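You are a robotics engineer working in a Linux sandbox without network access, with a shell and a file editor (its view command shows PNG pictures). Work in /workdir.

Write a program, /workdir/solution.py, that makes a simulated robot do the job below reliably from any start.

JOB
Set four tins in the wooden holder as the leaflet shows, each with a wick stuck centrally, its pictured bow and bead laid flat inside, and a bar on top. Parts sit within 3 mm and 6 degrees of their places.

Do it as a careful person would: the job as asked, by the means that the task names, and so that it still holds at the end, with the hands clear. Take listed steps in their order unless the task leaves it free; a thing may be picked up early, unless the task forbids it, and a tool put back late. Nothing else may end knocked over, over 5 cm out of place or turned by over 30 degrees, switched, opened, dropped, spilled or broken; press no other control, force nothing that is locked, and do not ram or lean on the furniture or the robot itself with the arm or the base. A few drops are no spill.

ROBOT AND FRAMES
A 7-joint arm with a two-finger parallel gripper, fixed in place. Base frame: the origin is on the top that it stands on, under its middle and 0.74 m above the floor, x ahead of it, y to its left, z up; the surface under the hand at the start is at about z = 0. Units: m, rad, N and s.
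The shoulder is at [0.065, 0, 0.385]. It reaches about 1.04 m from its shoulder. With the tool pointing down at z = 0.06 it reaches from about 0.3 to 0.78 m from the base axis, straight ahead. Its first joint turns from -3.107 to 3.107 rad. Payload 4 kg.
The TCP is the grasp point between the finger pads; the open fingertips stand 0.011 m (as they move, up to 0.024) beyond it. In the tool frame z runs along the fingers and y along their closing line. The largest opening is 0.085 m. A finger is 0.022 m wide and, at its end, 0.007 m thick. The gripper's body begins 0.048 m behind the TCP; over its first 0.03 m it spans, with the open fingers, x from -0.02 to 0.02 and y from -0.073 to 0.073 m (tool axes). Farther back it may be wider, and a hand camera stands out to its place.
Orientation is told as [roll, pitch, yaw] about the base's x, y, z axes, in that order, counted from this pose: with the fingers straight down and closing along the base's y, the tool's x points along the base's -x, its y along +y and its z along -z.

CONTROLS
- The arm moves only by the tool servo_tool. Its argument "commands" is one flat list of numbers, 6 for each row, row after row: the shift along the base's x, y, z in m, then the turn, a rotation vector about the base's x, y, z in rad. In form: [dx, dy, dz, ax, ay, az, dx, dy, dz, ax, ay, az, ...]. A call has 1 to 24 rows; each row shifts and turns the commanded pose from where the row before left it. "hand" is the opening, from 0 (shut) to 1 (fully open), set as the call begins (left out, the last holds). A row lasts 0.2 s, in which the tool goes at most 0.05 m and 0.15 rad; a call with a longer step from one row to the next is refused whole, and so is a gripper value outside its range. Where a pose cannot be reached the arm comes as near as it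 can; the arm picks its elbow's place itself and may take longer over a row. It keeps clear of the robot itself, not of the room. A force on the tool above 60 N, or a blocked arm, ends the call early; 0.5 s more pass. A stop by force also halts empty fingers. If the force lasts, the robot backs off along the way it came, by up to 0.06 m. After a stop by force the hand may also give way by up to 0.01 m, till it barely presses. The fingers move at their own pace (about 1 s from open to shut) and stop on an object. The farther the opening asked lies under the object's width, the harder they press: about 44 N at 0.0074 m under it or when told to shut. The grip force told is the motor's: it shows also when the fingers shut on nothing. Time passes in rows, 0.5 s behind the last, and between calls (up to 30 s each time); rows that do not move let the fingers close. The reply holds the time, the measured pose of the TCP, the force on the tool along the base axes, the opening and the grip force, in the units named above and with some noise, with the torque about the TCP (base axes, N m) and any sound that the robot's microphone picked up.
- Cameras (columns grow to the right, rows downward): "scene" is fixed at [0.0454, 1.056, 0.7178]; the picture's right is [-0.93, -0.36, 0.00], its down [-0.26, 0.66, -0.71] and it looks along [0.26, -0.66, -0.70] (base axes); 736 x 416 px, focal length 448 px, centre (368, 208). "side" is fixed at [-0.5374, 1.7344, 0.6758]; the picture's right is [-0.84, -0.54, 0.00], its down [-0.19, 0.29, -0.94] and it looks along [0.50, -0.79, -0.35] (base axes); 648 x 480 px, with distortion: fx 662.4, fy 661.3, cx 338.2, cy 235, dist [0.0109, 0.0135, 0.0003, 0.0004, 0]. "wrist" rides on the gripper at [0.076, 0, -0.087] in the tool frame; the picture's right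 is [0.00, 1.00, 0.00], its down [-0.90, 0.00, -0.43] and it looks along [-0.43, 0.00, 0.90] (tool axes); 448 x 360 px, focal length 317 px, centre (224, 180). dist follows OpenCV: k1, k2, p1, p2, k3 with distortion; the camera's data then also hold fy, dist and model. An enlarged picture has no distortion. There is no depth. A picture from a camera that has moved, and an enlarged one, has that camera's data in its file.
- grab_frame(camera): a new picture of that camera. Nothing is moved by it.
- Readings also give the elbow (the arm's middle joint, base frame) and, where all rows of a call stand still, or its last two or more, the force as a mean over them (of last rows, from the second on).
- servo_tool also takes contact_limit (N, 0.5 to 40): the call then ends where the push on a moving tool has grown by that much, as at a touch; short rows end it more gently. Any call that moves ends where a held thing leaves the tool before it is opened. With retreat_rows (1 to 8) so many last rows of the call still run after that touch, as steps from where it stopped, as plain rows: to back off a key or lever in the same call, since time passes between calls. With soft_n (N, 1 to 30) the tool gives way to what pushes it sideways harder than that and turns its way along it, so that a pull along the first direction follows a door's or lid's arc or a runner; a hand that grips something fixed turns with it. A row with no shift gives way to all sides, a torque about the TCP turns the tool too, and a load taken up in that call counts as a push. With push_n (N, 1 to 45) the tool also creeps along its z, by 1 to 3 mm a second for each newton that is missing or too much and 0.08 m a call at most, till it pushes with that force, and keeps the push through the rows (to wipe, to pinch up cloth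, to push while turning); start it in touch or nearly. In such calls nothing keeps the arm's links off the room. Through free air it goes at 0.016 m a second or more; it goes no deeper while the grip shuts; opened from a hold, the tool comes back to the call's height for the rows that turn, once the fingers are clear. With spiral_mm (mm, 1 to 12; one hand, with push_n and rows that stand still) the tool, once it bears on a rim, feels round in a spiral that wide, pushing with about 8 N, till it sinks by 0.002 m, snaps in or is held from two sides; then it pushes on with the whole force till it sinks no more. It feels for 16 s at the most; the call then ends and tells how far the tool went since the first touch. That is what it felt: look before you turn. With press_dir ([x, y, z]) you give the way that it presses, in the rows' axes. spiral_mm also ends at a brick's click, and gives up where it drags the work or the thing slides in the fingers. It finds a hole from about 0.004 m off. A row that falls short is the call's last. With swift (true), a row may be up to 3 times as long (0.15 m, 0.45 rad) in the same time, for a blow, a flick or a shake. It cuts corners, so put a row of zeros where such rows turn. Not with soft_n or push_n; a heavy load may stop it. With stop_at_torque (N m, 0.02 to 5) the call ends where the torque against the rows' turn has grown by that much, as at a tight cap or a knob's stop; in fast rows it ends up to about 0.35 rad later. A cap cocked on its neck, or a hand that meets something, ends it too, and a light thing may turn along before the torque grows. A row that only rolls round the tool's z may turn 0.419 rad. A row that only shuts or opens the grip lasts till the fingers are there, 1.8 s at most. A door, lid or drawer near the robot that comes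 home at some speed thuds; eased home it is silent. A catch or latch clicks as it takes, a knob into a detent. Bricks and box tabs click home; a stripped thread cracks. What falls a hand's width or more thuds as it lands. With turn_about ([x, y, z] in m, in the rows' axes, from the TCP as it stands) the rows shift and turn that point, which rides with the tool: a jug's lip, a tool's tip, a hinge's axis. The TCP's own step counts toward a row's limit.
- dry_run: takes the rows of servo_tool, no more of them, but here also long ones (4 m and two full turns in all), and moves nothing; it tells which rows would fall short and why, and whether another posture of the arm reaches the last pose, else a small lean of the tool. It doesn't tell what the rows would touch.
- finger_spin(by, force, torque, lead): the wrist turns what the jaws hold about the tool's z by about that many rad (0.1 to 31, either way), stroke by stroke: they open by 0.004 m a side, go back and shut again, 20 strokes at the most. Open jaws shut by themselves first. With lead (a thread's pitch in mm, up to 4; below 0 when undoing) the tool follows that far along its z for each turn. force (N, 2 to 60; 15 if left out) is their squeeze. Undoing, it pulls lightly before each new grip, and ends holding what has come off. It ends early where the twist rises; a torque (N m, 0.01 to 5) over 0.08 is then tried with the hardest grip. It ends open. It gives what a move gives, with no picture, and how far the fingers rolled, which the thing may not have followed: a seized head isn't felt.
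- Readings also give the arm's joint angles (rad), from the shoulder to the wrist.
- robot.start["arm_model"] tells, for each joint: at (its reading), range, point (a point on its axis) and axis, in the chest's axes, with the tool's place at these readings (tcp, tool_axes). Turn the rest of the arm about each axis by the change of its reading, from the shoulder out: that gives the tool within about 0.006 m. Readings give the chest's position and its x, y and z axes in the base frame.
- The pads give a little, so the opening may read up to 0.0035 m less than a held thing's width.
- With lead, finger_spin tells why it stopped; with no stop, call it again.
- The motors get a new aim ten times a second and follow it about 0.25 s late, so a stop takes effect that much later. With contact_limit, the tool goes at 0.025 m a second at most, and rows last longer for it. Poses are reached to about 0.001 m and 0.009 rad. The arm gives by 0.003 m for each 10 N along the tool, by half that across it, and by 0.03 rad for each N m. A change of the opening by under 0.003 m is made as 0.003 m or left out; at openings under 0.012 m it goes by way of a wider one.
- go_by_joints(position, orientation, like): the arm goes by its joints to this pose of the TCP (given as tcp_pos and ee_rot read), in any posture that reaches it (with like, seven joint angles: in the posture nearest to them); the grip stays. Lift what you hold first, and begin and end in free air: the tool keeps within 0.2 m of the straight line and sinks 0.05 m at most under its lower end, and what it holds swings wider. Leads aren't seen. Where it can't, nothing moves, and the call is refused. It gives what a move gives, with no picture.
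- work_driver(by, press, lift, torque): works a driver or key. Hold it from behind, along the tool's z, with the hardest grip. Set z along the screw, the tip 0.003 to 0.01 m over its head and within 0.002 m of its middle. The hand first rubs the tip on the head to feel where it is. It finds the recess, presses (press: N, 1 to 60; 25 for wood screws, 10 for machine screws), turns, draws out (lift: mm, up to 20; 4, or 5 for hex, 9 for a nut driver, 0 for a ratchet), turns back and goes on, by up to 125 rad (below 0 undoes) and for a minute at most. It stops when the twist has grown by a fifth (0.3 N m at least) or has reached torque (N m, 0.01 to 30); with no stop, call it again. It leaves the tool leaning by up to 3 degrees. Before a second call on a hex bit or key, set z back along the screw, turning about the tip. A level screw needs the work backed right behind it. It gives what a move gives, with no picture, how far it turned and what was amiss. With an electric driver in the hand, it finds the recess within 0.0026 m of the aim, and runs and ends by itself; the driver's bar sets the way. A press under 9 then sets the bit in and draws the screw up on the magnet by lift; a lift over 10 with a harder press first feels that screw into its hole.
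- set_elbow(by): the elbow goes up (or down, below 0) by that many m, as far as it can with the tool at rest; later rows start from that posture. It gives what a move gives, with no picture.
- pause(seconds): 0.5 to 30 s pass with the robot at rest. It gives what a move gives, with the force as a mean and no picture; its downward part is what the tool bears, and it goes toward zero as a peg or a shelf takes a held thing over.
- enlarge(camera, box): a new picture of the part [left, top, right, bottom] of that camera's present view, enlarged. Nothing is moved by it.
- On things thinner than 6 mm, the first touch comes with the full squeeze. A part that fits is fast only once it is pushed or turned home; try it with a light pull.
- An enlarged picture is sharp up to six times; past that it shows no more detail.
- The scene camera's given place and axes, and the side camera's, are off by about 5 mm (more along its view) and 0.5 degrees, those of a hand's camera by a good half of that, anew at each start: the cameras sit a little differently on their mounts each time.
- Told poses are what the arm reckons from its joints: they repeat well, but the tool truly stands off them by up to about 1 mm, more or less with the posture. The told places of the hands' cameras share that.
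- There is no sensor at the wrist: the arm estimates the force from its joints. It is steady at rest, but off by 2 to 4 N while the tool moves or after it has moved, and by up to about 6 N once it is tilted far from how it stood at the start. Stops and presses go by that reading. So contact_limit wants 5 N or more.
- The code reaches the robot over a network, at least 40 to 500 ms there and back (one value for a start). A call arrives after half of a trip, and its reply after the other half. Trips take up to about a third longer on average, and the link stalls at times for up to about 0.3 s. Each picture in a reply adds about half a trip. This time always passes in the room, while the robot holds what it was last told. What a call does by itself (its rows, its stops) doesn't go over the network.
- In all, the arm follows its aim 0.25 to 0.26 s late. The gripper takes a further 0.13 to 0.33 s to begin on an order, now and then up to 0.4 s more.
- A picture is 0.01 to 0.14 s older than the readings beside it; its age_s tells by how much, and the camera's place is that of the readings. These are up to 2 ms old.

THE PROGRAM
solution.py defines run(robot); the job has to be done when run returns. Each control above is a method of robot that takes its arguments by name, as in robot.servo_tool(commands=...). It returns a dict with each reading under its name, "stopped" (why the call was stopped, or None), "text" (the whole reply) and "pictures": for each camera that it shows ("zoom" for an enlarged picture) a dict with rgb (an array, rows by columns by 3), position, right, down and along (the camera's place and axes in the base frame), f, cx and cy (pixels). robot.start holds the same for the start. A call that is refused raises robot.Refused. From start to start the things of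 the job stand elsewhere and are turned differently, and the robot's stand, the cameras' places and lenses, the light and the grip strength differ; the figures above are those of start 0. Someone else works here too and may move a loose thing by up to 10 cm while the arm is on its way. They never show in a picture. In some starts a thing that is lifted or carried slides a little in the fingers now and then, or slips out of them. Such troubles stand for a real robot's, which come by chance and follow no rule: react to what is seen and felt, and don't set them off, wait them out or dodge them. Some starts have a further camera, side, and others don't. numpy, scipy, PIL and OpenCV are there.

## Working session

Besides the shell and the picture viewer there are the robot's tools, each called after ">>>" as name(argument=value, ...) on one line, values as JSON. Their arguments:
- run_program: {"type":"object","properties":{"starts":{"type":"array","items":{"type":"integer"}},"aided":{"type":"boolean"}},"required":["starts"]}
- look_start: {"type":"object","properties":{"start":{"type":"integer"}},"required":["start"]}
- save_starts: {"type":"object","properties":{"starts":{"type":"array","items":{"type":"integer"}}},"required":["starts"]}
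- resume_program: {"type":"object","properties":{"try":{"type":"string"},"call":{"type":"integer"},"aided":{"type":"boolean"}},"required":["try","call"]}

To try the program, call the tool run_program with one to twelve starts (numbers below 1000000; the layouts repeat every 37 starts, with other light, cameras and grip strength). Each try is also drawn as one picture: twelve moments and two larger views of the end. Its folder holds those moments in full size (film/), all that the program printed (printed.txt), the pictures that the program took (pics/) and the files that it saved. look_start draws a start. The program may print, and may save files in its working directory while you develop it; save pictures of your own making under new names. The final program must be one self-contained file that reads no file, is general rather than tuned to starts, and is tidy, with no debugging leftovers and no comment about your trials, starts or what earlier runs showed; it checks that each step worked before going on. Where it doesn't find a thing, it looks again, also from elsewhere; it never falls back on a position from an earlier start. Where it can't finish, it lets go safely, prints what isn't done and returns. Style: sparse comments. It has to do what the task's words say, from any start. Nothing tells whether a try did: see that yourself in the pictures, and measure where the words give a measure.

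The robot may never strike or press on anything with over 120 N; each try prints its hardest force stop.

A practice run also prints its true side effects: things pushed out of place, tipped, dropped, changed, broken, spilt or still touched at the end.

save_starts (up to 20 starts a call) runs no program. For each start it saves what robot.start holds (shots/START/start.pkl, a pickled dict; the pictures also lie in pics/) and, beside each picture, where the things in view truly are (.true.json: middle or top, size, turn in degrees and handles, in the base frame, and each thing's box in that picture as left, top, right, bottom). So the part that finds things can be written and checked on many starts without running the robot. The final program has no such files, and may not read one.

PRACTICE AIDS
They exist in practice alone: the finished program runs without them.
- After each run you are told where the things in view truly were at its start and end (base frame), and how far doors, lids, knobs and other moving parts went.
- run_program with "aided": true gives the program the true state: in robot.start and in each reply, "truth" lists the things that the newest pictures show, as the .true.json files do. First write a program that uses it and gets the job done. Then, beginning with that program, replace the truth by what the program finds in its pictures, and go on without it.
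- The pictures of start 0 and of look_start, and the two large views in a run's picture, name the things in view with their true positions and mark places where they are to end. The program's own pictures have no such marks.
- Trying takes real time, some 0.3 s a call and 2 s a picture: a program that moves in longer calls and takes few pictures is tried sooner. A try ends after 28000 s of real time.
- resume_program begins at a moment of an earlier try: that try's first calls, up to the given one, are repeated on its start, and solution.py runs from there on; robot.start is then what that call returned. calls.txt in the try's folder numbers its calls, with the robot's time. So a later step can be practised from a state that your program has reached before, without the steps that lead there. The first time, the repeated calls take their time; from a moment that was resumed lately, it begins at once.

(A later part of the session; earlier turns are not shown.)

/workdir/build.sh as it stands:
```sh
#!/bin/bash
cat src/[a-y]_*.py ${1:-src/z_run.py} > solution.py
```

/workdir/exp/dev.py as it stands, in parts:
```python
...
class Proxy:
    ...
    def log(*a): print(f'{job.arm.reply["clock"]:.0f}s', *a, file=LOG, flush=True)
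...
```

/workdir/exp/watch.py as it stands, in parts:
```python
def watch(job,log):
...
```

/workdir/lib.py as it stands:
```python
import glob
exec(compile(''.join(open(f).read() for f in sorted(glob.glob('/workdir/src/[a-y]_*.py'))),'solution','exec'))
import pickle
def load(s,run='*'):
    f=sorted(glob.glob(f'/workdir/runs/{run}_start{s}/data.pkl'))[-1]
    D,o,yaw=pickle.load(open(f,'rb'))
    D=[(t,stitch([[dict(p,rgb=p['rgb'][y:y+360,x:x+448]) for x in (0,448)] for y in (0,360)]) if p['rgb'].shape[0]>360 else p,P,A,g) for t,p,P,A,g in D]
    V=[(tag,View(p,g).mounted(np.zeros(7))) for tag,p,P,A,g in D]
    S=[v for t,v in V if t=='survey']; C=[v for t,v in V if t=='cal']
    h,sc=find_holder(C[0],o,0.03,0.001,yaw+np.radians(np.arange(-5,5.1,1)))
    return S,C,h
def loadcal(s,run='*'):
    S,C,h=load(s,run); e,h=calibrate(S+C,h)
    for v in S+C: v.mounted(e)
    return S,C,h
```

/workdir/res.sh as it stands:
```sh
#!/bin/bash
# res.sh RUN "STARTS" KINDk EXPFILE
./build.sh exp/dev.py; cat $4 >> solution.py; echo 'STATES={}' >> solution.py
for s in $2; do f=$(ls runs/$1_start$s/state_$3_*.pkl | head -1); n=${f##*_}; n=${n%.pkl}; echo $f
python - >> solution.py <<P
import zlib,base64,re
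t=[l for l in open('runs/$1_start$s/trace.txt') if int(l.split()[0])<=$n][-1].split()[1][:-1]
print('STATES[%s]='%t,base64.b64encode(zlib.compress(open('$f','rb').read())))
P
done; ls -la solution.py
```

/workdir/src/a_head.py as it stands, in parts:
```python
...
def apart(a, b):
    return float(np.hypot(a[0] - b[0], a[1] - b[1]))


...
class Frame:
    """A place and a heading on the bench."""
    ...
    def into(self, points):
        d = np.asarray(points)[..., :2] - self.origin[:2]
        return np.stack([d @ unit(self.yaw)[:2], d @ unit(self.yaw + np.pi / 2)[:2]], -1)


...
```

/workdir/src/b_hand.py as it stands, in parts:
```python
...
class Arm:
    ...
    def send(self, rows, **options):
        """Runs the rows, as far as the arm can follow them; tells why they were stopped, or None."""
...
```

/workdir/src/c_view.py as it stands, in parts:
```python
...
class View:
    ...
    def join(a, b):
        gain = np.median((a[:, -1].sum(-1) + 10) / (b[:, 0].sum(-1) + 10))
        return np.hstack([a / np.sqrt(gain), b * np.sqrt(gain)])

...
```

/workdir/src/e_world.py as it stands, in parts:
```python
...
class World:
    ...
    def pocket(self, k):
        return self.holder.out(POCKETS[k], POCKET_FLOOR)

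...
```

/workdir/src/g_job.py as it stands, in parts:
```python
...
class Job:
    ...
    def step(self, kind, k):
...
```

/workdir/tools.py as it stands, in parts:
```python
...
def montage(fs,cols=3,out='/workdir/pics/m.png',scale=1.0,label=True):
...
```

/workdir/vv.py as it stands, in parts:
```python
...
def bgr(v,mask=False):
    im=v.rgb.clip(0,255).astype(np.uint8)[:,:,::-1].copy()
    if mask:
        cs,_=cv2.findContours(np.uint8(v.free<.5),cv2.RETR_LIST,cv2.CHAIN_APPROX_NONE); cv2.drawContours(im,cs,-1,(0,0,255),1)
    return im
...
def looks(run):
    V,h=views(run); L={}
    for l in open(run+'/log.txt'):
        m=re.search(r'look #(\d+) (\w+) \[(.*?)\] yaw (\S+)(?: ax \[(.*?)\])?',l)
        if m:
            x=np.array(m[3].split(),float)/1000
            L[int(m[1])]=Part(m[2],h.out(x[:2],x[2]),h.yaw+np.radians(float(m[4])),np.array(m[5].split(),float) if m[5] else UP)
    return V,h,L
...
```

>>> run_program(starts=[0,1,2,3,4,5,6,7,8,9], aided=true)

```text
start 0: the simulator could not run this start; take another

start 1: the simulator could not run this start; take another

start 2: the program ran to its end; ended at 1523 s after 888 calls; force stops 0; side effects: none; picture: runs/043_start2/film.png
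truly, at the start (base frame, m): unwicked tin middle [0.422, 0.375, 0.013], turned 77.0 degrees; tabbed wick middle [0.578, -0.079, 0.027], turned 75.0 degrees; puffy black bow middle [0.423, -0.003, 0.008], turned -125.0 degrees; large yellow bead middle [0.361, -0.006, 0.011], turned -135.0 degrees; wick bar middle [0.72, 0.2, 0.006], turned -70.0 degrees; unwicked tin middle [0.398, 0.268, 0.013], turned -130.0 degrees; tabbed wick middle [0.399, -0.202, 0.027], turned 80.0 degrees; puffy red bow middle [0.364, 0.056, 0.008], turned -150.0 degrees; large green bead middle [0.42, -0.065, 0.011], turned -135.0 degrees; wick bar middle [0.757, 0.31, 0.006], turned -50.0 degrees; unwicked tin middle [0.333, 0.181, 0.013], turned 45.0 degrees; tabbed wick middle [0.311, -0.115, 0.027], turned 52.0 degrees; puffy blue bow middle [0.453, -0.033, 0.008], turned -135.0 degrees; large pink bead middle [0.331, 0.024, 0.011], turned -135.0 degrees; wick bar middle [0.502, 0.302, 0.006], turned 0.0 degrees; unwicked tin middle [0.677, 0.081, 0.013], turned -135.0 degrees
truly, at the end (base frame, m): unwicked tin middle [0.518, 0.178, 0.019], turned 48.0 degrees; tabbed wick middle [0.521, 0.054, 0.035], turned 111.0 degrees; puffy black bow middle [0.593, 0.106, 0.013], turned -132.0 degrees; large yellow bead middle [0.574, 0.124, 0.016], turned -163.0 degrees; wick bar middle [0.522, 0.054, 0.035], turned 46.0 degrees; unwicked tin middle [0.523, 0.053, 0.019], turned -174.0 degrees; tabbed wick middle [0.516, 0.179, 0.035], turned 156.0 degrees; puffy red bow middle [0.531, 0.045, 0.013], turned -135.0 degrees; large green bead middle [0.513, 0.063, 0.016], turned -162.0 degrees; wick bar middle [0.457, 0.118, 0.035], turned -134.0 degrees; unwicked tin middle [0.583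, 0.114, 0.019], turned 28.0 degrees; tabbed wick middle [0.455, 0.119, 0.035], turned 124.0 degrees; puffy blue bow middle [0.526, 0.17, 0.013], turned -133.0 degrees; large pink bead middle [0.508, 0.188, 0.016], turned 62.0 degrees; wick bar middle [0.517, 0.179, 0.035], turned 45.0 degrees; unwicked tin middle [0.457, 0.118, 0.019], turned -120.0 degrees
Not done: bow 2, bead 4
real 1463

start 3: the program ran to its end; ended at 1361 s after 913 calls; force stops 0; side effects: none; picture: runs/043_start3/film.png
truly, at the start (base frame, m): unwicked tin middle [0.12, 0.551, 0.013], turned -132.0 degrees; tabbed wick middle [0.37, 0.138, 0.027], turned 128.0 degrees; puffy black bow middle [0.292, 0.302, 0.008], turned -86.0 degrees; large yellow bead middle [0.245, 0.261, 0.011], turned -96.0 degrees; wick bar middle [0.38, 0.756, 0.006], turned -162.0 degrees; unwicked tin middle [0.225, 0.766, 0.013], turned 167.0 degrees; tabbed wick middle [0.174, 0.402, 0.027], turned 73.0 degrees; puffy red bow middle [0.209, 0.31, 0.008], turned -111.0 degrees; large green bead middle [0.329, 0.252, 0.011], turned -96.0 degrees; wick bar middle [0.405, 0.669, 0.006], turned -27.0 degrees; unwicked tin middle [0.305, 0.59, 0.013], turned 101.0 degrees; tabbed wick middle [0.148, 0.476, 0.027], turned -62.0 degrees; puffy blue bow middle [0.334, 0.298, 0.008], turned -96.0 degrees; large pink bead middle [0.204, 0.265, 0.011], turned -96.0 degrees; wick bar middle [0.448, 0.555, 0.006], turned -121.0 degrees; unwicked tin middle [0.108, 0.66, 0.013], turned 0.0 degrees
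truly, at the end (base frame, m): unwicked tin middle [0.331, 0.493, 0.019], turned -163.0 degrees; tabbed wick middle [0.33, 0.493, 0.035], turned -171.0 degrees; puffy black bow middle [0.344, 0.493, 0.013], turned -91.0 degrees; large yellow bead middle [0.32, 0.486, 0.015], turned -164.0 degrees; wick bar middle [0.238, 0.408, 0.035], turned -90.0 degrees; unwicked tin middle [0.239, 0.408, 0.019], turned 153.0 degrees; tabbed wick middle [0.33, 0.408, 0.035], turned 86.0 degrees; puffy red bow middle [0.344, 0.408, 0.013], turned -90.0 degrees; large green bead middle [0.319, 0.407, 0.016], turned -155.0 degrees; wick bar middle [0.331, 0.409, 0.035], turned 91.0 degrees; unwicked tin middle [0.332, 0.407, 0.019], turned 100.0 degrees; tabbed wick middle [0.237, 0.408, 0.035], turned -46.0 degrees; puffy blue bow middle [0.252, 0.494, 0.013], turned -92.0 degrees; large pink bead middle [0.226, 0.487, 0.015], turned 176.0 degrees; wick bar middle [0.238, 0.493, 0.035], turned -90.0 degrees; unwicked tin middle [0.24, 0.493, 0.019], turned -19.0 degrees
Not done: bead 1, bead 2
real 1442

start 4: the simulator could not run this start; take another

start 5: the simulator could not run this start; take another

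start 6: the simulator could not run this start; take another

start 7: the simulator could not run this start; take another

start 8: the program ran to its end; ended at 1397 s after 864 calls; force stops 0; side effects: none; picture: runs/043_start8/film.png
truly, at the start (base frame, m): unwicked tin middle [0.254, 0.603, 0.013], turned -131.0 degrees; tabbed wick middle [0.392, 0.157, 0.027], turned -174.0 degrees; puffy black bow middle [0.301, 0.297, 0.008], turned -80.0 degrees; large yellow bead middle [0.259, 0.251, 0.011], turned -90.0 degrees; wick bar middle [0.348, 0.697, 0.006], turned 59.0 degrees; unwicked tin middle [0.11, 0.715, 0.013], turned -75.0 degrees; tabbed wick middle [0.392, 0.201, 0.027], turned -155.0 degrees; puffy red bow middle [0.217, 0.297, 0.008], turned -105.0 degrees; large green bead middle [0.343, 0.251, 0.011], turned -90.0 degrees; wick bar middle [0.444, 0.787, 0.006], turned -129.0 degrees; unwicked tin middle [0.119, 0.549, 0.013], turned 149.0 degrees; tabbed wick middle [0.161, 0.442, 0.027], turned 16.0 degrees; puffy blue bow middle [0.343, 0.297, 0.008], turned -90.0 degrees; large pink bead middle [0.217, 0.251, 0.011], turned -90.0 degrees; wick bar middle [0.358, 0.611, 0.006], turned -147.0 degrees; unwicked tin middle [0.263, 0.75, 0.013], turned 60.0 degrees
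truly, at the end (base frame, m): unwicked tin middle [0.239, 0.493, 0.019], turned -130.0 degrees; tabbed wick middle [0.237, 0.493, 0.035], turned -114.0 degrees; puffy black bow middle [0.344, 0.493, 0.013], turned -92.0 degrees; large yellow bead middle [0.316, 0.494, 0.015], turned -145.0 degrees; wick bar middle [0.331, 0.408, 0.035], turned 90.0 degrees; unwicked tin middle [0.332, 0.494, 0.019], turned -107.0 degrees; tabbed wick middle [0.329, 0.407, 0.035], turned -104.0 degrees; puffy red bow middle [0.343, 0.407, 0.013], turned -90.0 degrees; large green bead middle [0.318, 0.411, 0.016], turned 161.0 degrees; wick bar middle [0.239, 0.406, 0.035], turned -90.0 degrees; unwicked tin middle [0.332, 0.407, 0.019], turned 113.0 degrees; tabbed wick middle [0.33, 0.493, 0.035], turned 19.0 degrees; puffy blue bow middle [0.251, 0.494, 0.013], turned -89.0 degrees; large pink bead middle [0.227, 0.487, 0.015], turned -157.0 degrees; wick bar middle [0.331, 0.494, 0.035], turned -89.0 degrees; unwicked tin middle [0.24, 0.407, 0.019], turned 45.0 degrees
Not done: bead 1, bead 2, bead 3
real 1431

start 9: the simulator could not run this start; take another
```

```bash
cd /workdir; ls -d runs/043*; for s in 0 1 4; do ls runs/043_start$s 2>/dev/null | head -20; tail -3 runs/043_start$s/printed.txt 2>/dev/null; done; free -m; df -h /workdir | tail -1; du -sh runs
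```

```text
runs/043_start0
runs/043_start1
runs/043_start2
runs/043_start3
runs/043_start4
runs/043_start5
runs/043_start6
runs/043_start7
runs/043_start8
runs/043_start9
log.txt
pics
printed.txt
solution.py
trace.txt
log.txt
pics
printed.txt
solution.py
trace.txt
log.txt
pics
printed.txt
solution.py
trace.txt
               total        used        free      shared  buff/cache   available
Mem:            3984         318        3720          13         139        3666
Swap:              0           0           0
/dev/vda        252G  7.8G   74G  10% /
6.4G	runs
```

```bash
cd /workdir && for s in 2 3 8; do echo == $s; ./lg 043 $s 250 | grep -E "INSPECT.*bow|!!|lifts F" | sed 's/ t[0-9]* / /g; s/ 0\.0 m/ m/g; s/INSPECT //; s/ s1.00//g' | cut -c1-220; done
```

```text
== 2
623s #52 0 | tin [0.53 0.06] m0.18 | wick [-1.53 -0.72] m0.73 | bow [10.64 0.16] 0.1 m0.61 s0.93 t6
650s #54 0 | tin [0.82 0.36] m0.30 | wick [-1.22 -0.43] m0.73 | bow [12.05 0.14] 0.9 m1.00 s0.93 t0
675s #56 0 | tin [ 0.43 -0.21] m0.16 | wick [-1.63 -0.98] m0.73 | bow [11.58 -0.48] 0.9 m0.88 s0.93 t0
720s #61 1 | tin [ 0.1 -0.56] m0.19 | wick [-1.75 -0.16] m0.63 | bow [10.27 -1.3 ] m0.69 s0.96 t6
750s #63 1 | tin [0.53 0.13] m0.18 | wick [-1.34 0.58] m0.64 | bow [10.91 -0.79] 0.7 m0.73 s0.96 t6
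784s #65 1 | tin [0.5 0.21] m0.18 | wick [-1.36 0.6 ] m0.64 | bow [12.55 0.58] 0.8 m1.17 s0.95 t0
811s #67 1 | tin [-0.23 -0.34] m0.14 | wick [-2.11 0.03] m0.70 | bow [11.13 -0.62] 1.0 m0.80 s0.96 t0
859s #72 2 | tin [0.25 0.45] m0.17 | wick [-1.71 -0.11] m0.68 | bow [10.41 0.82] -0.9 m0.62 s0.91 t5
890s #74 2 | tin [0.45 0.3 ] m0.18 | wick [-1.45 -0.27] m0.66 | bow [11.74 0.54] 1.2 m0.93 s0.88 t0
922s #76 2 | tin [-0.15 -0.41] m0.15 | wick [-2.09 -1. ] m0.77 | bow [10.92 -0.7 ] m0.73 s0.91 t0
971s #81 3 | tin [ 0.23 -0.47] m0.17 | wick [-2.03 -0.81] m0.76 | bow [10.04 -0.6 ] -0.0 m0.53 s0.90
996s #83 3 | tin [0.66 0.03] m0.22 | wick [-1.33 -0.08] m0.66 | bow [11.7 0.07] 2.0 m0.90 s0.89
1081s #92 0 | tin [-0.13 -0.69] m0.23 | wick [-2.35 -0.75] m0.82 s0.97 | bow [11. -0.5] 2.2 m0.74 s0.93 | bead [-14.23 -0.87] m0.62 s0.95 t0
1148s #101 1 | tin [-0.27 0.42] m0.17 | wick [-2.09 0.87] m0.75 | bow [12.3 1.14] 2.9 m1.18 s0.95 | bead [-13.92 0.87] m0.53 s0.91 t0
1212s #108 2 | tin [-0.45 0.26] m0.17 | wick [-2.39 -0.33] m0.80 | bow [10.73 -0.06] 0.3 m0.76 s0.90 | bead [-14.45 0.19] m0.62 s0.93 t0
1276s #117 3 | tin [ 0. -0.48] m0.16 | wick [-2.53 -0.83] m0.89 | bow [10.88 -0.66] 4.2 m0.71 s0.90 | bead [-14.3 -0.84] m0.63 s0.92
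1328s #123 0 | tin [-0.1 -0.83] m0.28 | wick [-2.33 -0.89] m0.83 s0.97 | bow [11.15 -0.59] 2.2 m0.77 s0.93 | bead [-14.18 -0.98] m0.62 s0.97 | bar [-0.39 -0.77] -0.3 m0.29 t0
1376s #129 1 | tin [-0.34 0.31] m0.15 | wick [-2.16 0.75] m0.76 | bow [12.36 1.06] 3.0 m1.22 s0.92 | bead [-13.84 0.79] m0.49 s0.94 | bar [-1.7 0.16] -0.5 m0.57 s0.99
1427s #135 2 | tin [-0.14 0.24] m0.09 | wick [-2.08 -0.34] m0.70 | bow [11.06 0.02] 0.6 m0.76 s0.93 | bead [-14.07 0.13] m0.49 s0.94 | bar [-1.03 0.84] 1.2 m0.44 s0.98 t0
1517s #142 3 | tin [ 0.08 -0.31] m0.11 | wick [-2.46 -0.66] m0.85 | bow [10.87 -0.46] 4.2 m0.70 s0.91 | bead [-13.51 -7.16] minf s0.94 | bar [-0.62 -0.33] 0.7 m0.24 s0.90 t0
!! Not done: bow 2, bead 4
!! real 1463
== 3
348s lifts False
611s #61 0 | tin [0.67 0.04] m0.22 | wick [-1.72 0.78] m0.83 | bow [12.81 0.09] -3.4 m1.23 s0.93 t0
636s #63 0 | tin [-0.26 -0.35] m0.14 | wick [-2.72 0.27] m0.91 | bow [10.54 0.69] -0.3 m0.74 s0.93 t0
678s #68 1 | tin [ 0.31 -0.65] m0.24 | wick [-1.54 -0.8 ] m0.62 | bow [10.23 -1.13] 0.4 m0.64 s0.94 t6
703s #70 1 | tin [0.66 0.06] m0.22 | wick [-1.2 -0.12] m0.62 | bow [10.63 -0.45] 1.2 m0.63 s0.94 t6
728s #72 1 | tin [0.78 0.17] m0.26 | wick [-1.09 0.01] m0.62 | bow [12.49 0.41] 1.6 m1.14 s0.94 t0
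752s #74 1 | tin [0.51 0.02] m0.17 | wick [-1.28 -0.03] m0.60 | bow [11.75 -0.52] -0.1 m0.93 s0.94 t0
801s #79 2 | tin [ 0.31 -0.08] m0.11 | wick [-1.43 0.26] m0.59 | bow [11.81 -0.49] 5.6 m0.94 s0.88 t0
830s #81 2 | tin [ 0.06 -0.37] m0.12 | wick [-1.62 0. ] m0.57 | bow [11.4 0.65] 0.2 m0.86 s0.90 t0
870s #86 3 | tin [0.37 0.46] m0.20 | wick [-1.83 0.61] m0.74 | bow [11.29 1.01] 2.5 m0.85 s0.89
918s #93 0 | tin [-0.17 -0.68] m0.23 | wick [-2.57 0.17] m0.86 | bow [11.16 0.29] -2.3 m0.85 s0.91 | bead [-14.84 -0.78] m0.79 s0.95 t0
980s #102 1 | tin [-0.19 -0.13] m0.08 | wick [-2.1 -0.38] m0.71 | bow [11.56 0.09] -1.1 m0.91 s0.94 | bead [-14.39 -0.78] m0.65 s0.90 t0
1053s #113 2 | tin [-0.1 0.12] m0.05 | wick [-1.83 0.48] m0.63 | bow [11.25 1.22] 0.3 m0.88 s0.88 | bead [-12.97 0.18] m0.14 s0.92 t0
1114s #122 3 | tin [-0.32 0.3 ] m0.15 | wick [-2.64 0.38] m0.89 | bow [10.57 0.57] 1.8 m0.68 s0.89 | bead [-14.45 0.48] m0.64 s0.92
1159s #128 0 | tin [-0.27 -0.28] m0.13 | wick [-2.68 0.57] m0.91 | bow [11.12 0.74] -2.3 m0.87 s0.93 | bead [-13.93 -5.68] minf s0.96 | bar [-1.56 -0.02] 0.2 m0.52 s0.99 t0
1201s #134 1 | tin [-0.4 -0.28] m0.16 | wick [-2.31 -0.53] m0.79 | bow [11.12 -0.34] -0.8 m0.84 s0.90 | bead [-12. -7.39] minf s0.92 | bar [-1.01 0.05] -0.0 m0.34 s0.99
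1275s #141 2 | tin [-0.07 0.09] m0.04 | wick [-1.8 0.45] m0.62 | bow [11.25 1.12] 0.3 m0.86 s0.93 | bead [-12.75 0.16] m0.07 s0.94 | bar [-0.82 1.41] 0.6 m0.54 s0.99 t0
1356s #148 3 | tin [-0.32 0.53] m0.21 | wick [-2.64 0.61] m0.90 | bow [10.54 0.83] 1.9 m0.67 s0.92 | bead [-13.77 0.59] m0.44 s0.94 | bar [-1.48 0.61] 0.3 m0.53 t0
!! Not done: bead 1, bead 2
!! real 1442
== 8
631s #56 0 | tin [-0.21 0.45] m0.17 | wick [-2.39 0.19] m0.80 | bow [9.75 0.05] 3.9 m0.65 s0.94 t6
654s #58 0 | tin [-0.05 -0.03] m0.02 | wick [-2.3 -0.33] m0.77 | bow [10.38 -0.06] 0.6 m0.56 s0.94 t5
696s #63 1 | tin [-0.3 -0.32] m0.15 | wick [-2.26 -0.91] m0.81 | bow [10.12 -0.5 ] 1.5 m0.56 s0.96 t6
722s #65 1 | tin [0.32 0.33] m0.15 | wick [-1.58 -0.14] m0.65 | bow [11.24 0.22] 0.3 m0.77 s0.96 t5
764s #70 2 | tin [0.18 0.85] m0.29 | wick [-1.99 0.94] m0.74 | bow [11.18 1.17] -4.7 m0.84 s0.93 t0
793s #72 2 | tin [-0.61 -0.05] m0.20 | wick [-2.71 0.07] m0.90 | bow [10.42 -0.01] 0.2 m0.71 s0.91 t0
842s #77 3 | tin [0.36 0.87] m0.31 | wick [-1.54 0.56] m0.64 | bow [10.79 1.32] 0.1 m0.78 s0.91
868s #79 3 | tin [ 1.05 -0.47] m0.38 | wick [-0.88 -0.88] m0.66 | bow [11.82 -0.44] 1.0 m0.94 s0.91
893s #81 3 | tin [ 1.01 -0.13] m0.34 | wick [-0.86 -0.51] m0.64 | bow [12.64 -0.27] 1.1 m1.18 s0.90
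920s #83 3 | tin [ 0.06 -0.62] m0.21 | wick [-1.86 -1.02] m0.71 | bow [11.53 -1.33] 1.5 m0.95 s0.90
982s #92 0 | tin [-0.38 0.21] m0.15 | wick [-2.72 0.01] m0.91 | bow [10.76 0.62] 1.2 m0.75 s0.94 | bead [-15. -0.41] m0.81 s0.96 t0
1042s #99 1 | tin [-0.25 0.31] m0.13 | wick [-2.25 -0.06] m0.75 | bow [11.19 0.05] -2.5 m0.83 s0.96 | bead [-16.51 0.8 ] minf s0.92 t38
1106s #106 2 | tin [-0.84 -0.21] m0.29 | wick [-2.96 -0.04] m0.99 | bow [10.19 -0.03] 0.2 m0.71 s0.92 | bead [-14.23 -0.02] m0.54 s0.93 t0
1178s #115 3 | tin [-0.08 -0.55] m0.19 | wick [-2. -0.93] m0.73 | bow [11.35 -1.19] 1.3 m0.89 s0.91 | bead [-14.01 -0.67] m0.52 s0.91
1225s #121 0 | tin [-0.44 0.36] m0.19 | wick [-2.78 0.16] m0.93 | bow [10.83 0.78] 1.3 m0.79 s0.94 | bead [-12.59 -6.02] m2.13 s0.96 | bar [-1.34 0.94] 0.3 m0.55 s0.98
1269s #127 1 | tin [0.21 0.53] m0.19 | wick [-1.79 0.16] m0.68 | bow [11.8 0.35] -2.5 m0.93 s0.93 | bead [-15.89 0.98] minf s0.93 | bar [-0.53 0.93] 0.9 m0.36 t0
1319s #133 2 | tin [-0.3 -0.21] m0.12 | wick [-2.42 -0.04] m0.81 | bow [10.79 0.01] 0.1 m0.73 s0.91 | bead [-13.99 4.29] minf s0.95 | bar [-1.12 0.43] 0.3 m0.40 s0.99 t0
1391s #140 3 | tin [-0.06 -0.46] m0.15 | wick [-1.98 -0.84] m0.72 | bow [11.44 -1.07] 1.3 m0.89 s0.92 | bead [-13.87 -0.58] m0.47 s0.93 | bar [-0.84 -0.91] 0.2 m0.41 t0
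!! Not done: bead 1, bead 2, bead 3
!! real 1431
```

```bash
cd /workdir && for s in 0 1 4 5 6 7 9; do tail -1 runs/043_start$s/trace.txt | cut -c1-30; done; for s in 3 8 2; do echo == $s; ./lg 043 $s 250 | awk '/PLAN . bar/{f=1} f' | grep -E "feel \[.*-(7|6|8|16)\.[0-9]* *\]|INSPECT" | sed 's/| tin.*| bead/bead/' | cut -c1-130; done; ./tr 043 3 1 2000 | awk '$2+0>=1136 && $2+0<=1154' | cut -c1-150; ls runs/043_start3/state_b*
```

```text
103 138s servo 14 [ -48.5    7
82 93s servo 1 [0. 0. 0. 0. 0.
114 126s servo 14 [ -48.    10
109 126s servo 14 [ -48.8    5
88 82s servo 1 [0. 0. 0. 0. 0.
108 103s servo 14 [ -48.4    7
109 108s servo 14 [ -48.8    8
== 3
1144s feel [ -0. -0. -16.] False z 77.1 F [ 0.4 0.9 -1.3]
1150s feel [-0.47 -0.69 -7.3 ] False z 58.0 F [0.6 0.1 2. ]
1159s INSPECT #128 0 bead [-13.93 -5.68] 0.0 minf s0.96 t38 | bar [-1.56 -0.02] 0.2 m0.52 s0.99 t0
1188s feel [ -0. -0. -16.] False z 76.3 F [ 0.3 0.9 -0.3]
1191s feel [ 0.56 -0.13 -6.7 ] False z 56.7 F [0.7 1.1 1.2]
1201s INSPECT #134 1 bead [-12. -7.39] 0.0 minf s0.92 t38 | bar [-1.01 0.05] -0.0 m0.34 s0.99
1262s feel [ -0. -0. -16.] False z 77.5 F [ 0.3 1.1 -0.9]
1265s feel [ 0.03 0.42 -7. ] False z 57.8 F [ 0.3 -0.2 1.7]
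1275s INSPECT #141 2 bead [-12.75 0.16] 0.0 m0.07 s0.94 t0 | bar [-0.82 1.41] 0.6 m0.54 s0.99 t0
1343s feel [ -0. -0. -16.] False z 76.9 F [-1.3 1.2 -0.5]
1346s feel [-0.13 0.01 -7.3 ] False z 57.3 F [-1.1 -0.3 2.4]
1356s INSPECT #148 3 bead [-13.77 0.59] 0.0 m0.44 s0.94 | bar [-1.48 0.61] 0.3 m0.53 s1.00 t0
== 8
1208s feel [ -0. -0. -16.] False z 76.3 F [-1.9 -1.7 0.1]
1215s feel [ 0.26 0.18 -6.5 ] False z 57.2 F [-1.7 -3.2 3.2]
1225s INSPECT #121 0 bead [-12.59 -6.02] 0.0 m2.13 s0.96 t38 | bar [-1.34 0.94] 0.3 m0.55 s0.98
1256s feel [ -0. -0. -16.] False z 76.5 F [ 2.1 -3.3 -1.2]
1259s feel [ 0.52 0.21 -7.2 ] False z 57.3 F [-1.4 -2.1 2.1]
1269s INSPECT #127 1 bead [-15.89 0.98] 0.0 minf s0.93 t38 | bar [-0.53 0.93] 0.9 m0.36 s1.00 t0
1302s feel [ -0. -0. -16.] False z 75.3 F [-1.2 -1.3 1.4]
1309s feel [ 0.43 0.52 -6.5 ] False z 56.8 F [-1.5 -1. 1.2]
1319s INSPECT #133 2 bead [-13.99 4.29] 0.0 minf s0.95 t32 | bar [-1.12 0.43] 0.3 m0.40 s0.99 t0
1378s feel [ -0. -0. -16.] False z 77.5 F [ 0.1 -2.7 -0.3]
1381s feel [-0.38 0.44 -6.7 ] True z 58.0 F [-0.3 0.1 1.7]
1391s INSPECT #140 3 bead [-13.87 -0.58] 0.0 m0.47 s0.93 | bar [-0.84 -0.91] 0.2 m0.41 s1.00 t0
== 2
1310s feel [ -0. -0. -16.] False z 77.2 F [ 1.1 -0.1 3.6]
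1316s feel [ 0.18 -0.63 -7.2 ] True z 57.5 F [-1. 0.5 3.6]
1328s INSPECT #123 0 bead [-14.18 -0.98] 0.0 m0.62 s0.97 t0 | bar [-0.39 -0.77] -0.3 m0.29 s1.00 t0
1360s feel [ -0. -0. -16.] False z 76.9 F [-0.3 -0.6 5.2]
1365s feel [-0.54 -0.4 -6.9 ] False z 57.6 F [1.4 0.3 4.3]
1376s INSPECT #129 1 bead [-13.84 0.79] 0.0 m0.49 s0.94 t0 | bar [-1.7 0.16] -0.5 m0.57 s0.99
1413s feel [ -0. -0. -16.] False z 76.7 F [1.1 0.8 3.3]
1416s feel [ 0.09 0.31 -7.3 ] False z 57.4 F [1.3 0.7 3.5]
1427s INSPECT #135 2 bead [-14.07 0.13] 0.0 m0.49 s0.94 t0 | bar [-1.03 0.84] 1.2 m0.44 s0.98 t0
1503s feel [ -0. -0. -16.] False z 77.8 F [-1.1 -0.2 2.9]
1506s feel [ 0.21 -0.58 -6.8 ] False z 57.5 F [-0.9 -0.1 3.4]
1517s INSPECT #142 3 bead [-13.51 -7.16] 0.0 minf s0.94 | bar [-0.62 -0.33] 0.7 m0.24 s0.90 t0
769 1137s 12 [-209.9 -62 29.6 0 -0 537.5] -> [238.3 492.1 100.4] [-2 2 -1567] q [0.88 0.98 -0.59 1.56 0.68 0.82 -0.17] F [1 1 0] 0.014 
770 1139s set_e 1 [0 0 0 0 0 0] -> [238.4 492.3 100.7] [-2 2 -1567] q [1.07 0.9 -0.26 1.57 0.3 0.71 0.11] F [1 0 -2] 0.014 
773 1141s 2 [-1.3 0.7 -6.6 -0 -0 1.2] -> [237.1 493.3 94.1] [-2 2 -1567] q [1.07 0.92 -0.25 1.57 0.31 0.7 0.11] F [-0 -1 -2] 0.014 
774 1144s 6 [0 0 -16 0 0 0] -> [237.1 493.6 77.4] [-2 0 -1567] q [1.08 0.95 -0.24 1.57 0.32 0.67 0.1] F [0 1 -1] 0.014 
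775 1145s 2 [1 -0.8 -13.3 2 0 1.2] -> [238.2 492.1 64.5] [-2 2 -1567] q [1.08 0.97 -0.24 1.57 0.32 0.64 0.1] F [-0 0 0] 0.014 
776 1146s 1 [-0 0.4 -0.2 0 0 0] -> [238.1 492.2 64.6] [-2 2 -1567] q [1.08 0.97 -0.24 1.57 0.32 0.64 0.1] F [-0 0 0] 0.014 
777 1147s 1 [0 0.3 -0.3 0 0 0] -> [237.4 493.2 64.5] [-2 2 -1567] q [1.08 0.97 -0.24 1.57 0.32 0.64 0.1] F [-1 1 -1] 0.014 
778 1148s 1 [0.4 -0.2 -0.2 0 0 0] -> [238.6 493.5 64.4] [-2 2 -1567] q [1.08 0.97 -0.24 1.57 0.32 0.64 0.1] F [-1 1 -2] 0.014 
779 1150s 3 [-0.5 -0.7 -7.3 0 0 0] -> [238 492.8 58.3] [-2 2 -1567] q [1.08 0.98 -0.23 1.57 0.33 0.63 0.09] F [1 0 2] 0.014 
780 1151s 1 [0 0 0 0 0 0] -> [238.1 492.6 56.5] [-2 2 -1567] q [1.08 0.98 -0.23 1.57 0.33 0.63 0.09] F [2 1 -0] 0.0216 
781 1152s 1 [0 0 0 0 0 0] -> [238.1 492.7 56.7] [-2 2 -1567] q [1.08 0.98 -0.23 1.57 0.33 0.63 0.09] F [2 1 -0] 0.0216 
782 1154s 6 [0.1 -0.1 65 0 0 0] -> [238.6 491.9 121.8] [-2 2 -1567] q [1.06 0.86 -0.27 1.57 0.3 0.75 0.12] F [0 1 -1] 0.0216 
runs/043_start3/state_bar0_757.pkl
runs/043_start3/state_bar1_787.pkl
runs/043_start3/state_bar2_813.pkl
runs/043_start3/state_bar3_859.pkl
runs/043_start3/state_bead0_582.pkl
runs/043_start3/state_bead1_613.pkl
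runs/043_start3/state_bead2_658.pkl
runs/043_start3/state_bead3_710.pkl
runs/043_start3/state_bow0_385.pkl
runs/043_start3/state_bow1_432.pkl
runs/043_start3/state_bow2_507.pkl
runs/043_start3/state_bow3_557.pkl
```

```bash
cd /workdir && cat exp/watch.py exp/w2.py exp/cont.py; python - <<'E'
from vv import *
V,h,L=looks('runs/043_start3')
ims=[]
for k in (123,124,125):
    print(k,L.get(k) and L[k].kind)
    im=bgr(V[k]); cv2.putText(im,str(k),(3,14),0,.5,(0,255,255)); ims.append(im)
montage(ims,3)
E
```

```text
def watch(job,log):
    arm=job.arm; send=arm.send; cur=[None]; last=[None]
    def tr(k):
        job.robot.grab_frame(camera='wrist'); T=job.robot.truth; T=T.get('things',[]) if isinstance(T,dict) else T
        f=Frame(job.world.pocket(k),job.holder.yaw)
        return ' '.join(f"{t['name'].split()[-1]}{np.round(f.into(np.array(t['centre']))*1000,1)}z{t['centre'][2]*1000:.0f}t{t['tilt']}" for t in sorted(T,key=lambda t:t['name'].split()[-1]) if apart(t['centre'],f.origin)<0.03 and t['name'].split()[-1] in('bead','tin','bow','bar'))
    def watched(rows,**o):
        r=send(rows,**o)
        if cur[0] is not None and arm.pose.p[2]<0.115 and apart(arm.pose.p,job.world.pocket(cur[0]))<0.03:
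            s=tr(cur[0]); log('   W',np.round(np.sum(rows,0)[:3]*1000,1),'z',round(arm.pose.p[2]*1000,1),'gap',arm.gap,'Fz',arm.force[2],bool(r),s if s!=last[0] else '='); last[0]=s
        return r
    arm.send=watched
    return cur
def watch(job,log):
    arm=job.arm; send=arm.send; cur=[None]; last=[None]
    def tr(k):
        job.robot.grab_frame(camera='wrist'); T=job.robot.truth; T=T.get('things',[]) if isinstance(T,dict) else T
        f=Frame(job.world.pocket(k),job.holder.yaw)
        return ' '.join(f"{t['name'].split()[-1]}{np.round(f.into(np.array(t['centre']))*1000,1)}z{t['centre'][2]*1000:.0f}t{t['tilt']}" for t in sorted(T,key=lambda t:t['name'].split()[-1]) if apart(t['centre'],f.origin)<0.03 and t['name'].split()[-1] in('bead','tin','bow','bar'))
    def watched(rows,**o):
        r=send(rows,**o)
        if cur[0] is not None and arm.pose.p[2]<0.115 and apart(arm.pose.p,job.world.pocket(cur[0]))<0.03:
            s=tr(cur[0]); log('   W',np.round(np.sum(rows,0)[:3]*1000,1),'z',round(arm.pose.p[2]*1000,1),'gap',arm.gap,'Fz',arm.force[2],bool(r),s if s!=last[0] else '='); last[0]=s
        return r
    arm.send=watched
    return cur
PAR=[6,0.0018,0.002]
def bead_grips(bead, world):
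    L,b0,z0=PAR
    for side, lean in itertools.product(all_round(), (L, -L, 18, -18, 26, -26)):
        beyond, below = (b0, z0) if abs(lean) == L else (0.003, 0.0025)
        corner = bead.foot + (BEAD_MID - below) * UP - np.sign(lean) * beyond * unit(side)
        yield Grip(pad_on(corner, pitched(side, lean), 0.0148, -np.sign(lean) * PAD_HALF), 0.022, 0.0148, 0.011,
                   abs(lean) / 30 + 0.3 * (lean < 0), direct=abs(lean) == L)
GRIPS['bead']=bead_grips
def experiment(job,log):
    arm=job.arm
    for g in (0.02,0.021,0.022,0.0235,0.011,0.0155,0.014,0.017):
        arm.open_to(g); arm.rest(1); log('ask',g,arm.gap)
    cur=watch(job,log)
    def release(by):
        before=arm.gap; job.held=None
        for e in STEPS:
            arm.open_to(before+e); arm.rest(1); log('  ask',before+e,arm.gap,arm.reply['grip_force'],arm.reply['text'][:150] if e==STEPS[0] else '')
            if arm.gap>before+0.0005: break
    old=job.release; job.release=lambda by: release(by) if by==0.003 else old(by)
    for k,par in enumerate(([5,0.0018,0.0025],[5,0.0018,0.0015],[5,0.0018,0.0015],[3,0.0018,0.001])):
        globals()['STEPS']=(0.001,0.0016,0.003)
        PAR[:]=par; cur[0]=k; log('PAR',par); job.step('bead',k)
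    job.release=old
    for k in range(4):
        cur[0]=k; job.step('bar',k)
def experiment(job,log):
    job.work()
123 bar
124 tin
125 bar
```

View /workdir/pics/m.png

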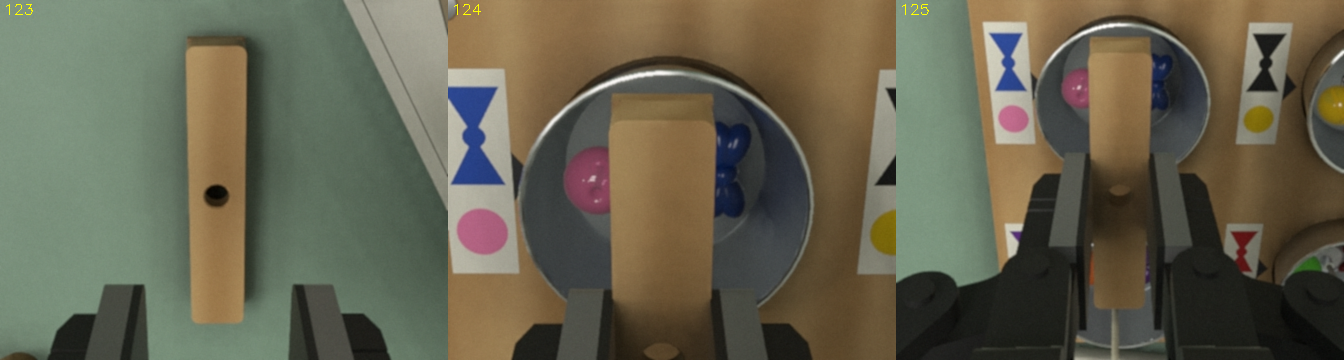

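```bash
cd /workdir && cat exp/watch.py > exp/w3.py && cat >> exp/w3.py <<'E'
def experiment(job,log):
    cur=watch(job,log)
    for k in range(4):
        cur[0]=k; job.step('bar',k)
E
./res.sh 043 "3 8" bar0 exp/w3.py
```

```text
runs/043_start3/state_bar0_757.pkl
runs/043_start8/state_bar0_732.pkl
-rw-r--r-- 1 agent agent 1104168 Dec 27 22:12 solution.py
```

>>> resume_program(try="043_start3", call=757, aided=true)

```text
start 3: the program ran to its end; ended at 1339 s after 189 calls; force stops 0; side effects: none; picture: runs/044_start3/film.png
truly, at the start (base frame, m): unwicked tin middle [0.12, 0.551, 0.013], turned -132.0 degrees; tabbed wick middle [0.37, 0.138, 0.027], turned 128.0 degrees; puffy black bow middle [0.292, 0.302, 0.008], turned -86.0 degrees; large yellow bead middle [0.245, 0.261, 0.011], turned -96.0 degrees; wick bar middle [0.38, 0.756, 0.006], turned -162.0 degrees; unwicked tin middle [0.225, 0.766, 0.013], turned 167.0 degrees; tabbed wick middle [0.174, 0.402, 0.027], turned 73.0 degrees; puffy red bow middle [0.209, 0.31, 0.008], turned -111.0 degrees; large green bead middle [0.329, 0.252, 0.011], turned -96.0 degrees; wick bar middle [0.405, 0.669, 0.006], turned -27.0 degrees; unwicked tin middle [0.305, 0.59, 0.013], turned 101.0 degrees; tabbed wick middle [0.148, 0.476, 0.027], turned -62.0 degrees; puffy blue bow middle [0.334, 0.298, 0.008], turned -96.0 degrees; large pink bead middle [0.204, 0.265, 0.011], turned -96.0 degrees; wick bar middle [0.448, 0.555, 0.006], turned -121.0 degrees; unwicked tin middle [0.108, 0.66, 0.013], turned 0.0 degrees
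truly, at the end (base frame, m): unwicked tin middle [0.332, 0.493, 0.019], turned -163.0 degrees; tabbed wick middle [0.33, 0.493, 0.035], turned -171.0 degrees; puffy black bow middle [0.344, 0.493, 0.013], turned -91.0 degrees; large yellow bead middle [0.321, 0.483, 0.015], turned -171.0 degrees; wick bar middle [0.238, 0.407, 0.035], turned -90.0 degrees; unwicked tin middle [0.239, 0.407, 0.019], turned 153.0 degrees; tabbed wick middle [0.33, 0.407, 0.035], turned 86.0 degrees; puffy red bow middle [0.344, 0.408, 0.013], turned -90.0 degrees; large green bead middle [0.319, 0.407, 0.016], turned -155.0 degrees; wick bar middle [0.331, 0.407, 0.035], turned 91.0 degrees; unwicked tin middle [0.332, 0.407, 0.019], turned 100.0 degrees; tabbed wick middle [0.237, 0.407, 0.035], turned -46.0 degrees; puffy blue bow middle [0.252, 0.494, 0.013], turned -92.0 degrees; large pink bead middle [0.225, 0.493, 0.016], turned -174.0 degrees; wick bar middle [0.239, 0.494, 0.035], turned -89.0 degrees; unwicked tin middle [0.24, 0.493, 0.019], turned -19.0 degrees
Not done: bead 2
real 117
```

```bash
cd /workdir && grep -E " W |INSPECT" runs/044_start3/log.txt | tr -s ' ' | sed 's/| tin.*| bead/bead/; s/bow\[[^t]*t[0-9]*//' | cut -c1-170
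```

```text
1137s W [-210. -61.8 29.5] z 99.7 gap 0.014 Fz -0.1 False bar[-2.9 -0.2]z77t0 bead[-14.9 -1.2]z16t0  tin[-0.9 -1.2]z19t0
1141s W [-0.2 0.4 -6.5] z 93.2 gap 0.014 Fz -0.9 False bar[-1.9 0.8]z70t0 bead[-14.9 -1.2]z16t0  tin[-0.9 -1.2]z19t0
1142s W [-0.3 -0.2 0.1] z 92.9 gap 0.014 Fz -0.4 False bar[-2.9 -0.2]z70t0 bead[-14.9 -1.2]z16t0  tin[-0.9 -1.2]z19t0
1144s W [ 0. 0. -16.] z 77.0 gap 0.014 Fz -1.9 False bar[-2.9 -0.2]z54t0 bead[-14.9 -1.2]z16t0  tin[-0.9 -1.2]z19t0
1146s W [ 1.3 0.2 -13.6] z 63.8 gap 0.014 Fz -0.2 False bar[-0.9 -0.2]z41t0 bead[-14.9 -1.2]z16t0  tin[-0.9 -1.2]z19t0
1147s W [-0.1 -0.1 -7.4] z 57.5 gap 0.014 Fz 2.7 False bar[-0.9 -0.2]z35t0 bead[-14.9 -0.2]z15t0  tin[ 0.1 -0.2]z19t0
1149s W [0. 0. 0.] z 56.3 gap 0.0216 Fz -1.0 False bar[-0.9 0.8]z35t0 bead[-14.9 -0.2]z16t0  tin[ 0.1 -0.2]z19t0
1150s W [0. 0. 0.] z 56.2 gap 0.0216 Fz -0.9 False =
1157s INSPECT #5 0 bead [-14.73 -0.28] 0.0 m0.72 s0.96 t0 | bar [-1.27 0.72] 0.7 m0.49 s0.98 t0
1178s W [-100.2 66.5 30.8] z 99.8 gap 0.014 Fz -1.2 False bead[-10.9 -10.2]z15t73  tin[ 0.1 -0.2]z19t0
1180s W [-2.1 -0.1 -7.3] z 93.2 gap 0.014 Fz -0.3 False =
1181s W [ 0. 0.3 -0.4] z 92.0 gap 0.014 Fz 0.0 False =
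1182s W [ 0.1 -0.3 0.2] z 91.9 gap 0.014 Fz -0.5 False =
1184s W [0.2 0.1 0.3] z 92.2 gap 0.014 Fz -0.3 False =
1186s W [ 0. 0. -16.] z 76.7 gap 0.014 Fz 1.6 False =
1187s W [ 0.8 0.3 -14.2] z 62.1 gap 0.014 Fz -0.3 False =
1189s W [ 0.1 0.1 -6.6] z 56.5 gap 0.014 Fz 2.0 True =
1191s W [0. 0. 0.] z 56.5 gap 0.0216 Fz 0.9 False =
1192s W [0. 0. 0.] z 56.5 gap 0.0216 Fz 0.9 False =
1199s INSPECT #11 1 bead [-10.93 -9.63] 0.0 minf s0.92 t73 | bar [-1.08 0.18] 0.4 m0.36 s0.97
1246s W [ 224.3 -141.5 30.4] z 100.7 gap 0.014 Fz 0.1 False bar[-1.9 -0.2]z78t1 bead[-12.9 -0.2]z16t0  tin[ 0.1 -0.2]z19t0
1248s W [-0.2 0.3 -7. ] z 93.8 gap 0.014 Fz -1.7 False bar[-1.9 -0.2]z71t1 bead[-12.9 -0.2]z16t0  tin[ 0.1 -0.2]z19t0
1250s W [ 0. 0. -16.] z 77.3 gap 0.014 Fz -0.7 False bar[-1.9 0.8]z55t1 bead[-12.9 -0.2]z16t0  tin[ 0.1 -0.2]z19t0
1251s W [ 0.3 -0.2 -13.6] z 64.2 gap 0.014 Fz -1.2 False bar[-1.9 0.8]z41t1 bead[-12.9 -0.2]z16t0  tin[ 0.1 -0.2]z19t0
1253s W [ 0.3 -0.2 -7.5] z 57.5 gap 0.014 Fz 0.7 False bar[-0.9 -0.2]z35t1 bead[-12.9 -0.2]z15t0  tin[ 0.1 -0.2]z19t0
1254s W [0. 0. 0.] z 56.3 gap 0.0216 Fz -0.8 False bar[-0.9 -0.2]z35t0 bead[-12.9 -0.2]z16t0  tin[ 0.1 -0.2]z19t0
1256s W [0. 0. 0.] z 56.5 gap 0.0216 Fz -0.9 False =
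1263s INSPECT #18 2 bead [-12.75 -0.1 ] 0.0 m0.06 s0.94 t0 | bar [-0.91 0.28] 0.6 m0.32 s0.95 t0
1315s W [ 132. -142.8 29.9] z 100.6 gap 0.014 Fz -2.9 False bar[-0.9 -0.2]z78t0 tin[-0.9 -0.2]z19t0
1317s W [-1.8 0.6 -7. ] z 93.2 gap 0.014 Fz -0.7 False bar[-2.9 0.8]z70t0 tin[-0.9 -0.2]z19t0
1319s W [ 0. 0. -16.] z 77.5 gap 0.014 Fz -0.5 False bar[-2.9 0.8]z54t0 tin[-0.9 -0.2]z19t0
1320s W [ 0.9 -1.2 -13.9] z 63.5 gap 0.014 Fz -1.1 False bar[-1.9 -1.2]z40t0 tin[-0.9 -0.2]z19t0
1322s W [0. 0.5 0. ] z 63.7 gap 0.014 Fz -1.0 False bar[-1.9 -1.2]z41t0 tin[-0.9 -0.2]z19t0
1323s W [ 0. 0.4 -0.1] z 63.5 gap 0.014 Fz -1.7 False bar[-1.9 -0.2]z40t0 tin[-0.9 -0.2]z19t0
1324s W [ 0.3 -0.2 0. ] z 63.5 gap 0.014 Fz -1.1 False bar[-0.9 -0.2]z40t0 tin[-0.9 -0.2]z19t0
1326s W [-0.7 -0.6 -6.9] z 57.9 gap 0.014 Fz 0.8 True bar[-1.9 -0.2]z35t0 tin[-0.9 -0.2]z19t0
1328s W [0. 0. 0.] z 57.8 gap 0.0216 Fz -0.1 False =
1329s W [0. 0. 0.] z 57.9 gap 0.0216 Fz 0.1 False =
1336s INSPECT #25 3 bead [-14.37 0.54] 0.0 m0.62 s0.94 | bar [-2.17 -0.38] 0.1 m0.73 s1.00 t0
```

```bash
cd /workdir && cat > exp/watch.py <<'E'
def truths(job,cam='scene',kinds=('bead',)):
    job.robot.grab_frame(camera=cam); T=job.robot.truth; T=T.get('things',[]) if isinstance(T,dict) else T
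    out=[]
    for k in range(4):
        f=Frame(job.world.pocket(k),job.holder.yaw)
        out+=[f"{k}{t['name'].split()[-1]}{np.round(f.into(np.array(t['centre']))*1000).astype(int)}t{t['tilt']}" for t in sorted(T,key=lambda t:t['name'].split()[-1]) if apart(t['centre'],f.origin)<0.03 and t['name'].split()[-1] in kinds]
    return ' '.join(out)
def watch(job,log,kinds=('bead','tin'),zmax=1):
    arm=job.arm; send=arm.send; last=[None]
    def watched(rows,**o):
        r=send(rows,**o)
        if arm.pose.p[2]<zmax:
            s=truths(job,kinds=kinds); log('   W',np.round(np.sum(rows,0)[:3]*1000,1),'at',np.round(job.holder.into(arm.pose.p)*1000),'z',round(arm.pose.p[2]*1000,1),'gap',arm.gap,'Fz',arm.force[2],bool(r),s if s!=last[0] else '='); last[0]=s
        return r
    arm.send=watched
E
cat exp/watch.py > exp/w3.py && cat >> exp/w3.py <<'E'
def experiment(job,log):
    for i in range(4):
        log(' W0',truths(job)); job.robot.pause(seconds=30)
    watch(job,log)
    job.step('bar',0)
E
./res.sh 043 "3 8" bar0 exp/w3.py
```

```text
runs/043_start3/state_bar0_757.pkl
runs/043_start8/state_bar0_732.pkl
-rw-r--r-- 1 agent agent 1104234 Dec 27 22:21 solution.py
```

>>> resume_program(try="043_start3", call=757, aided=true)

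```text
start 3: the program ran to its end; ended at 1291 s after 67 calls; force stops 0; side effects: none; picture: runs/045_start3/film.png
truly, at the start (base frame, m): unwicked tin middle [0.12, 0.551, 0.013], turned -132.0 degrees; tabbed wick middle [0.37, 0.138, 0.027], turned 128.0 degrees; puffy black bow middle [0.292, 0.302, 0.008], turned -86.0 degrees; large yellow bead middle [0.245, 0.261, 0.011], turned -96.0 degrees; wick bar middle [0.38, 0.756, 0.006], turned -162.0 degrees; unwicked tin middle [0.225, 0.766, 0.013], turned 167.0 degrees; tabbed wick middle [0.174, 0.402, 0.027], turned 73.0 degrees; puffy red bow middle [0.209, 0.31, 0.008], turned -111.0 degrees; large green bead middle [0.329, 0.252, 0.011], turned -96.0 degrees; wick bar middle [0.405, 0.669, 0.006], turned -27.0 degrees; unwicked tin middle [0.305, 0.59, 0.013], turned 101.0 degrees; tabbed wick middle [0.148, 0.476, 0.027], turned -62.0 degrees; puffy blue bow middle [0.334, 0.298, 0.008], turned -96.0 degrees; large pink bead middle [0.204, 0.265, 0.011], turned -96.0 degrees; wick bar middle [0.448, 0.555, 0.006], turned -121.0 degrees; unwicked tin middle [0.108, 0.66, 0.013], turned 0.0 degrees
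truly, at the end (base frame, m): unwicked tin middle [0.332, 0.493, 0.019], turned -163.0 degrees; tabbed wick middle [0.33, 0.493, 0.035], turned -171.0 degrees; puffy black bow middle [0.344, 0.493, 0.013], turned -91.0 degrees; large yellow bead middle [0.319, 0.488, 0.016], turned -164.0 degrees; wick bar middle [0.38, 0.756, 0.006], turned -162.0 degrees; unwicked tin middle [0.239, 0.407, 0.019], turned 153.0 degrees; tabbed wick middle [0.33, 0.408, 0.035], turned 86.0 degrees; puffy red bow middle [0.344, 0.408, 0.013], turned -90.0 degrees; large green bead middle [0.319, 0.407, 0.016], turned -155.0 degrees; wick bar middle [0.405, 0.669, 0.006], turned -27.0 degrees; unwicked tin middle [0.332, 0.407, 0.019], turned 100.0 degrees; tabbed wick middle [0.237, 0.407, 0.035], turned -46.0 degrees; puffy blue bow middle [0.251, 0.494, 0.013], turned -92.0 degrees; large pink bead middle [0.225, 0.492, 0.016], turned -174.0 degrees; wick bar middle [0.238, 0.492, 0.035], turned -90.0 degrees; unwicked tin middle [0.24, 0.493, 0.019], turned -19.0 degrees
Not done: bar 2, bar 3, bar 4
real 68
```

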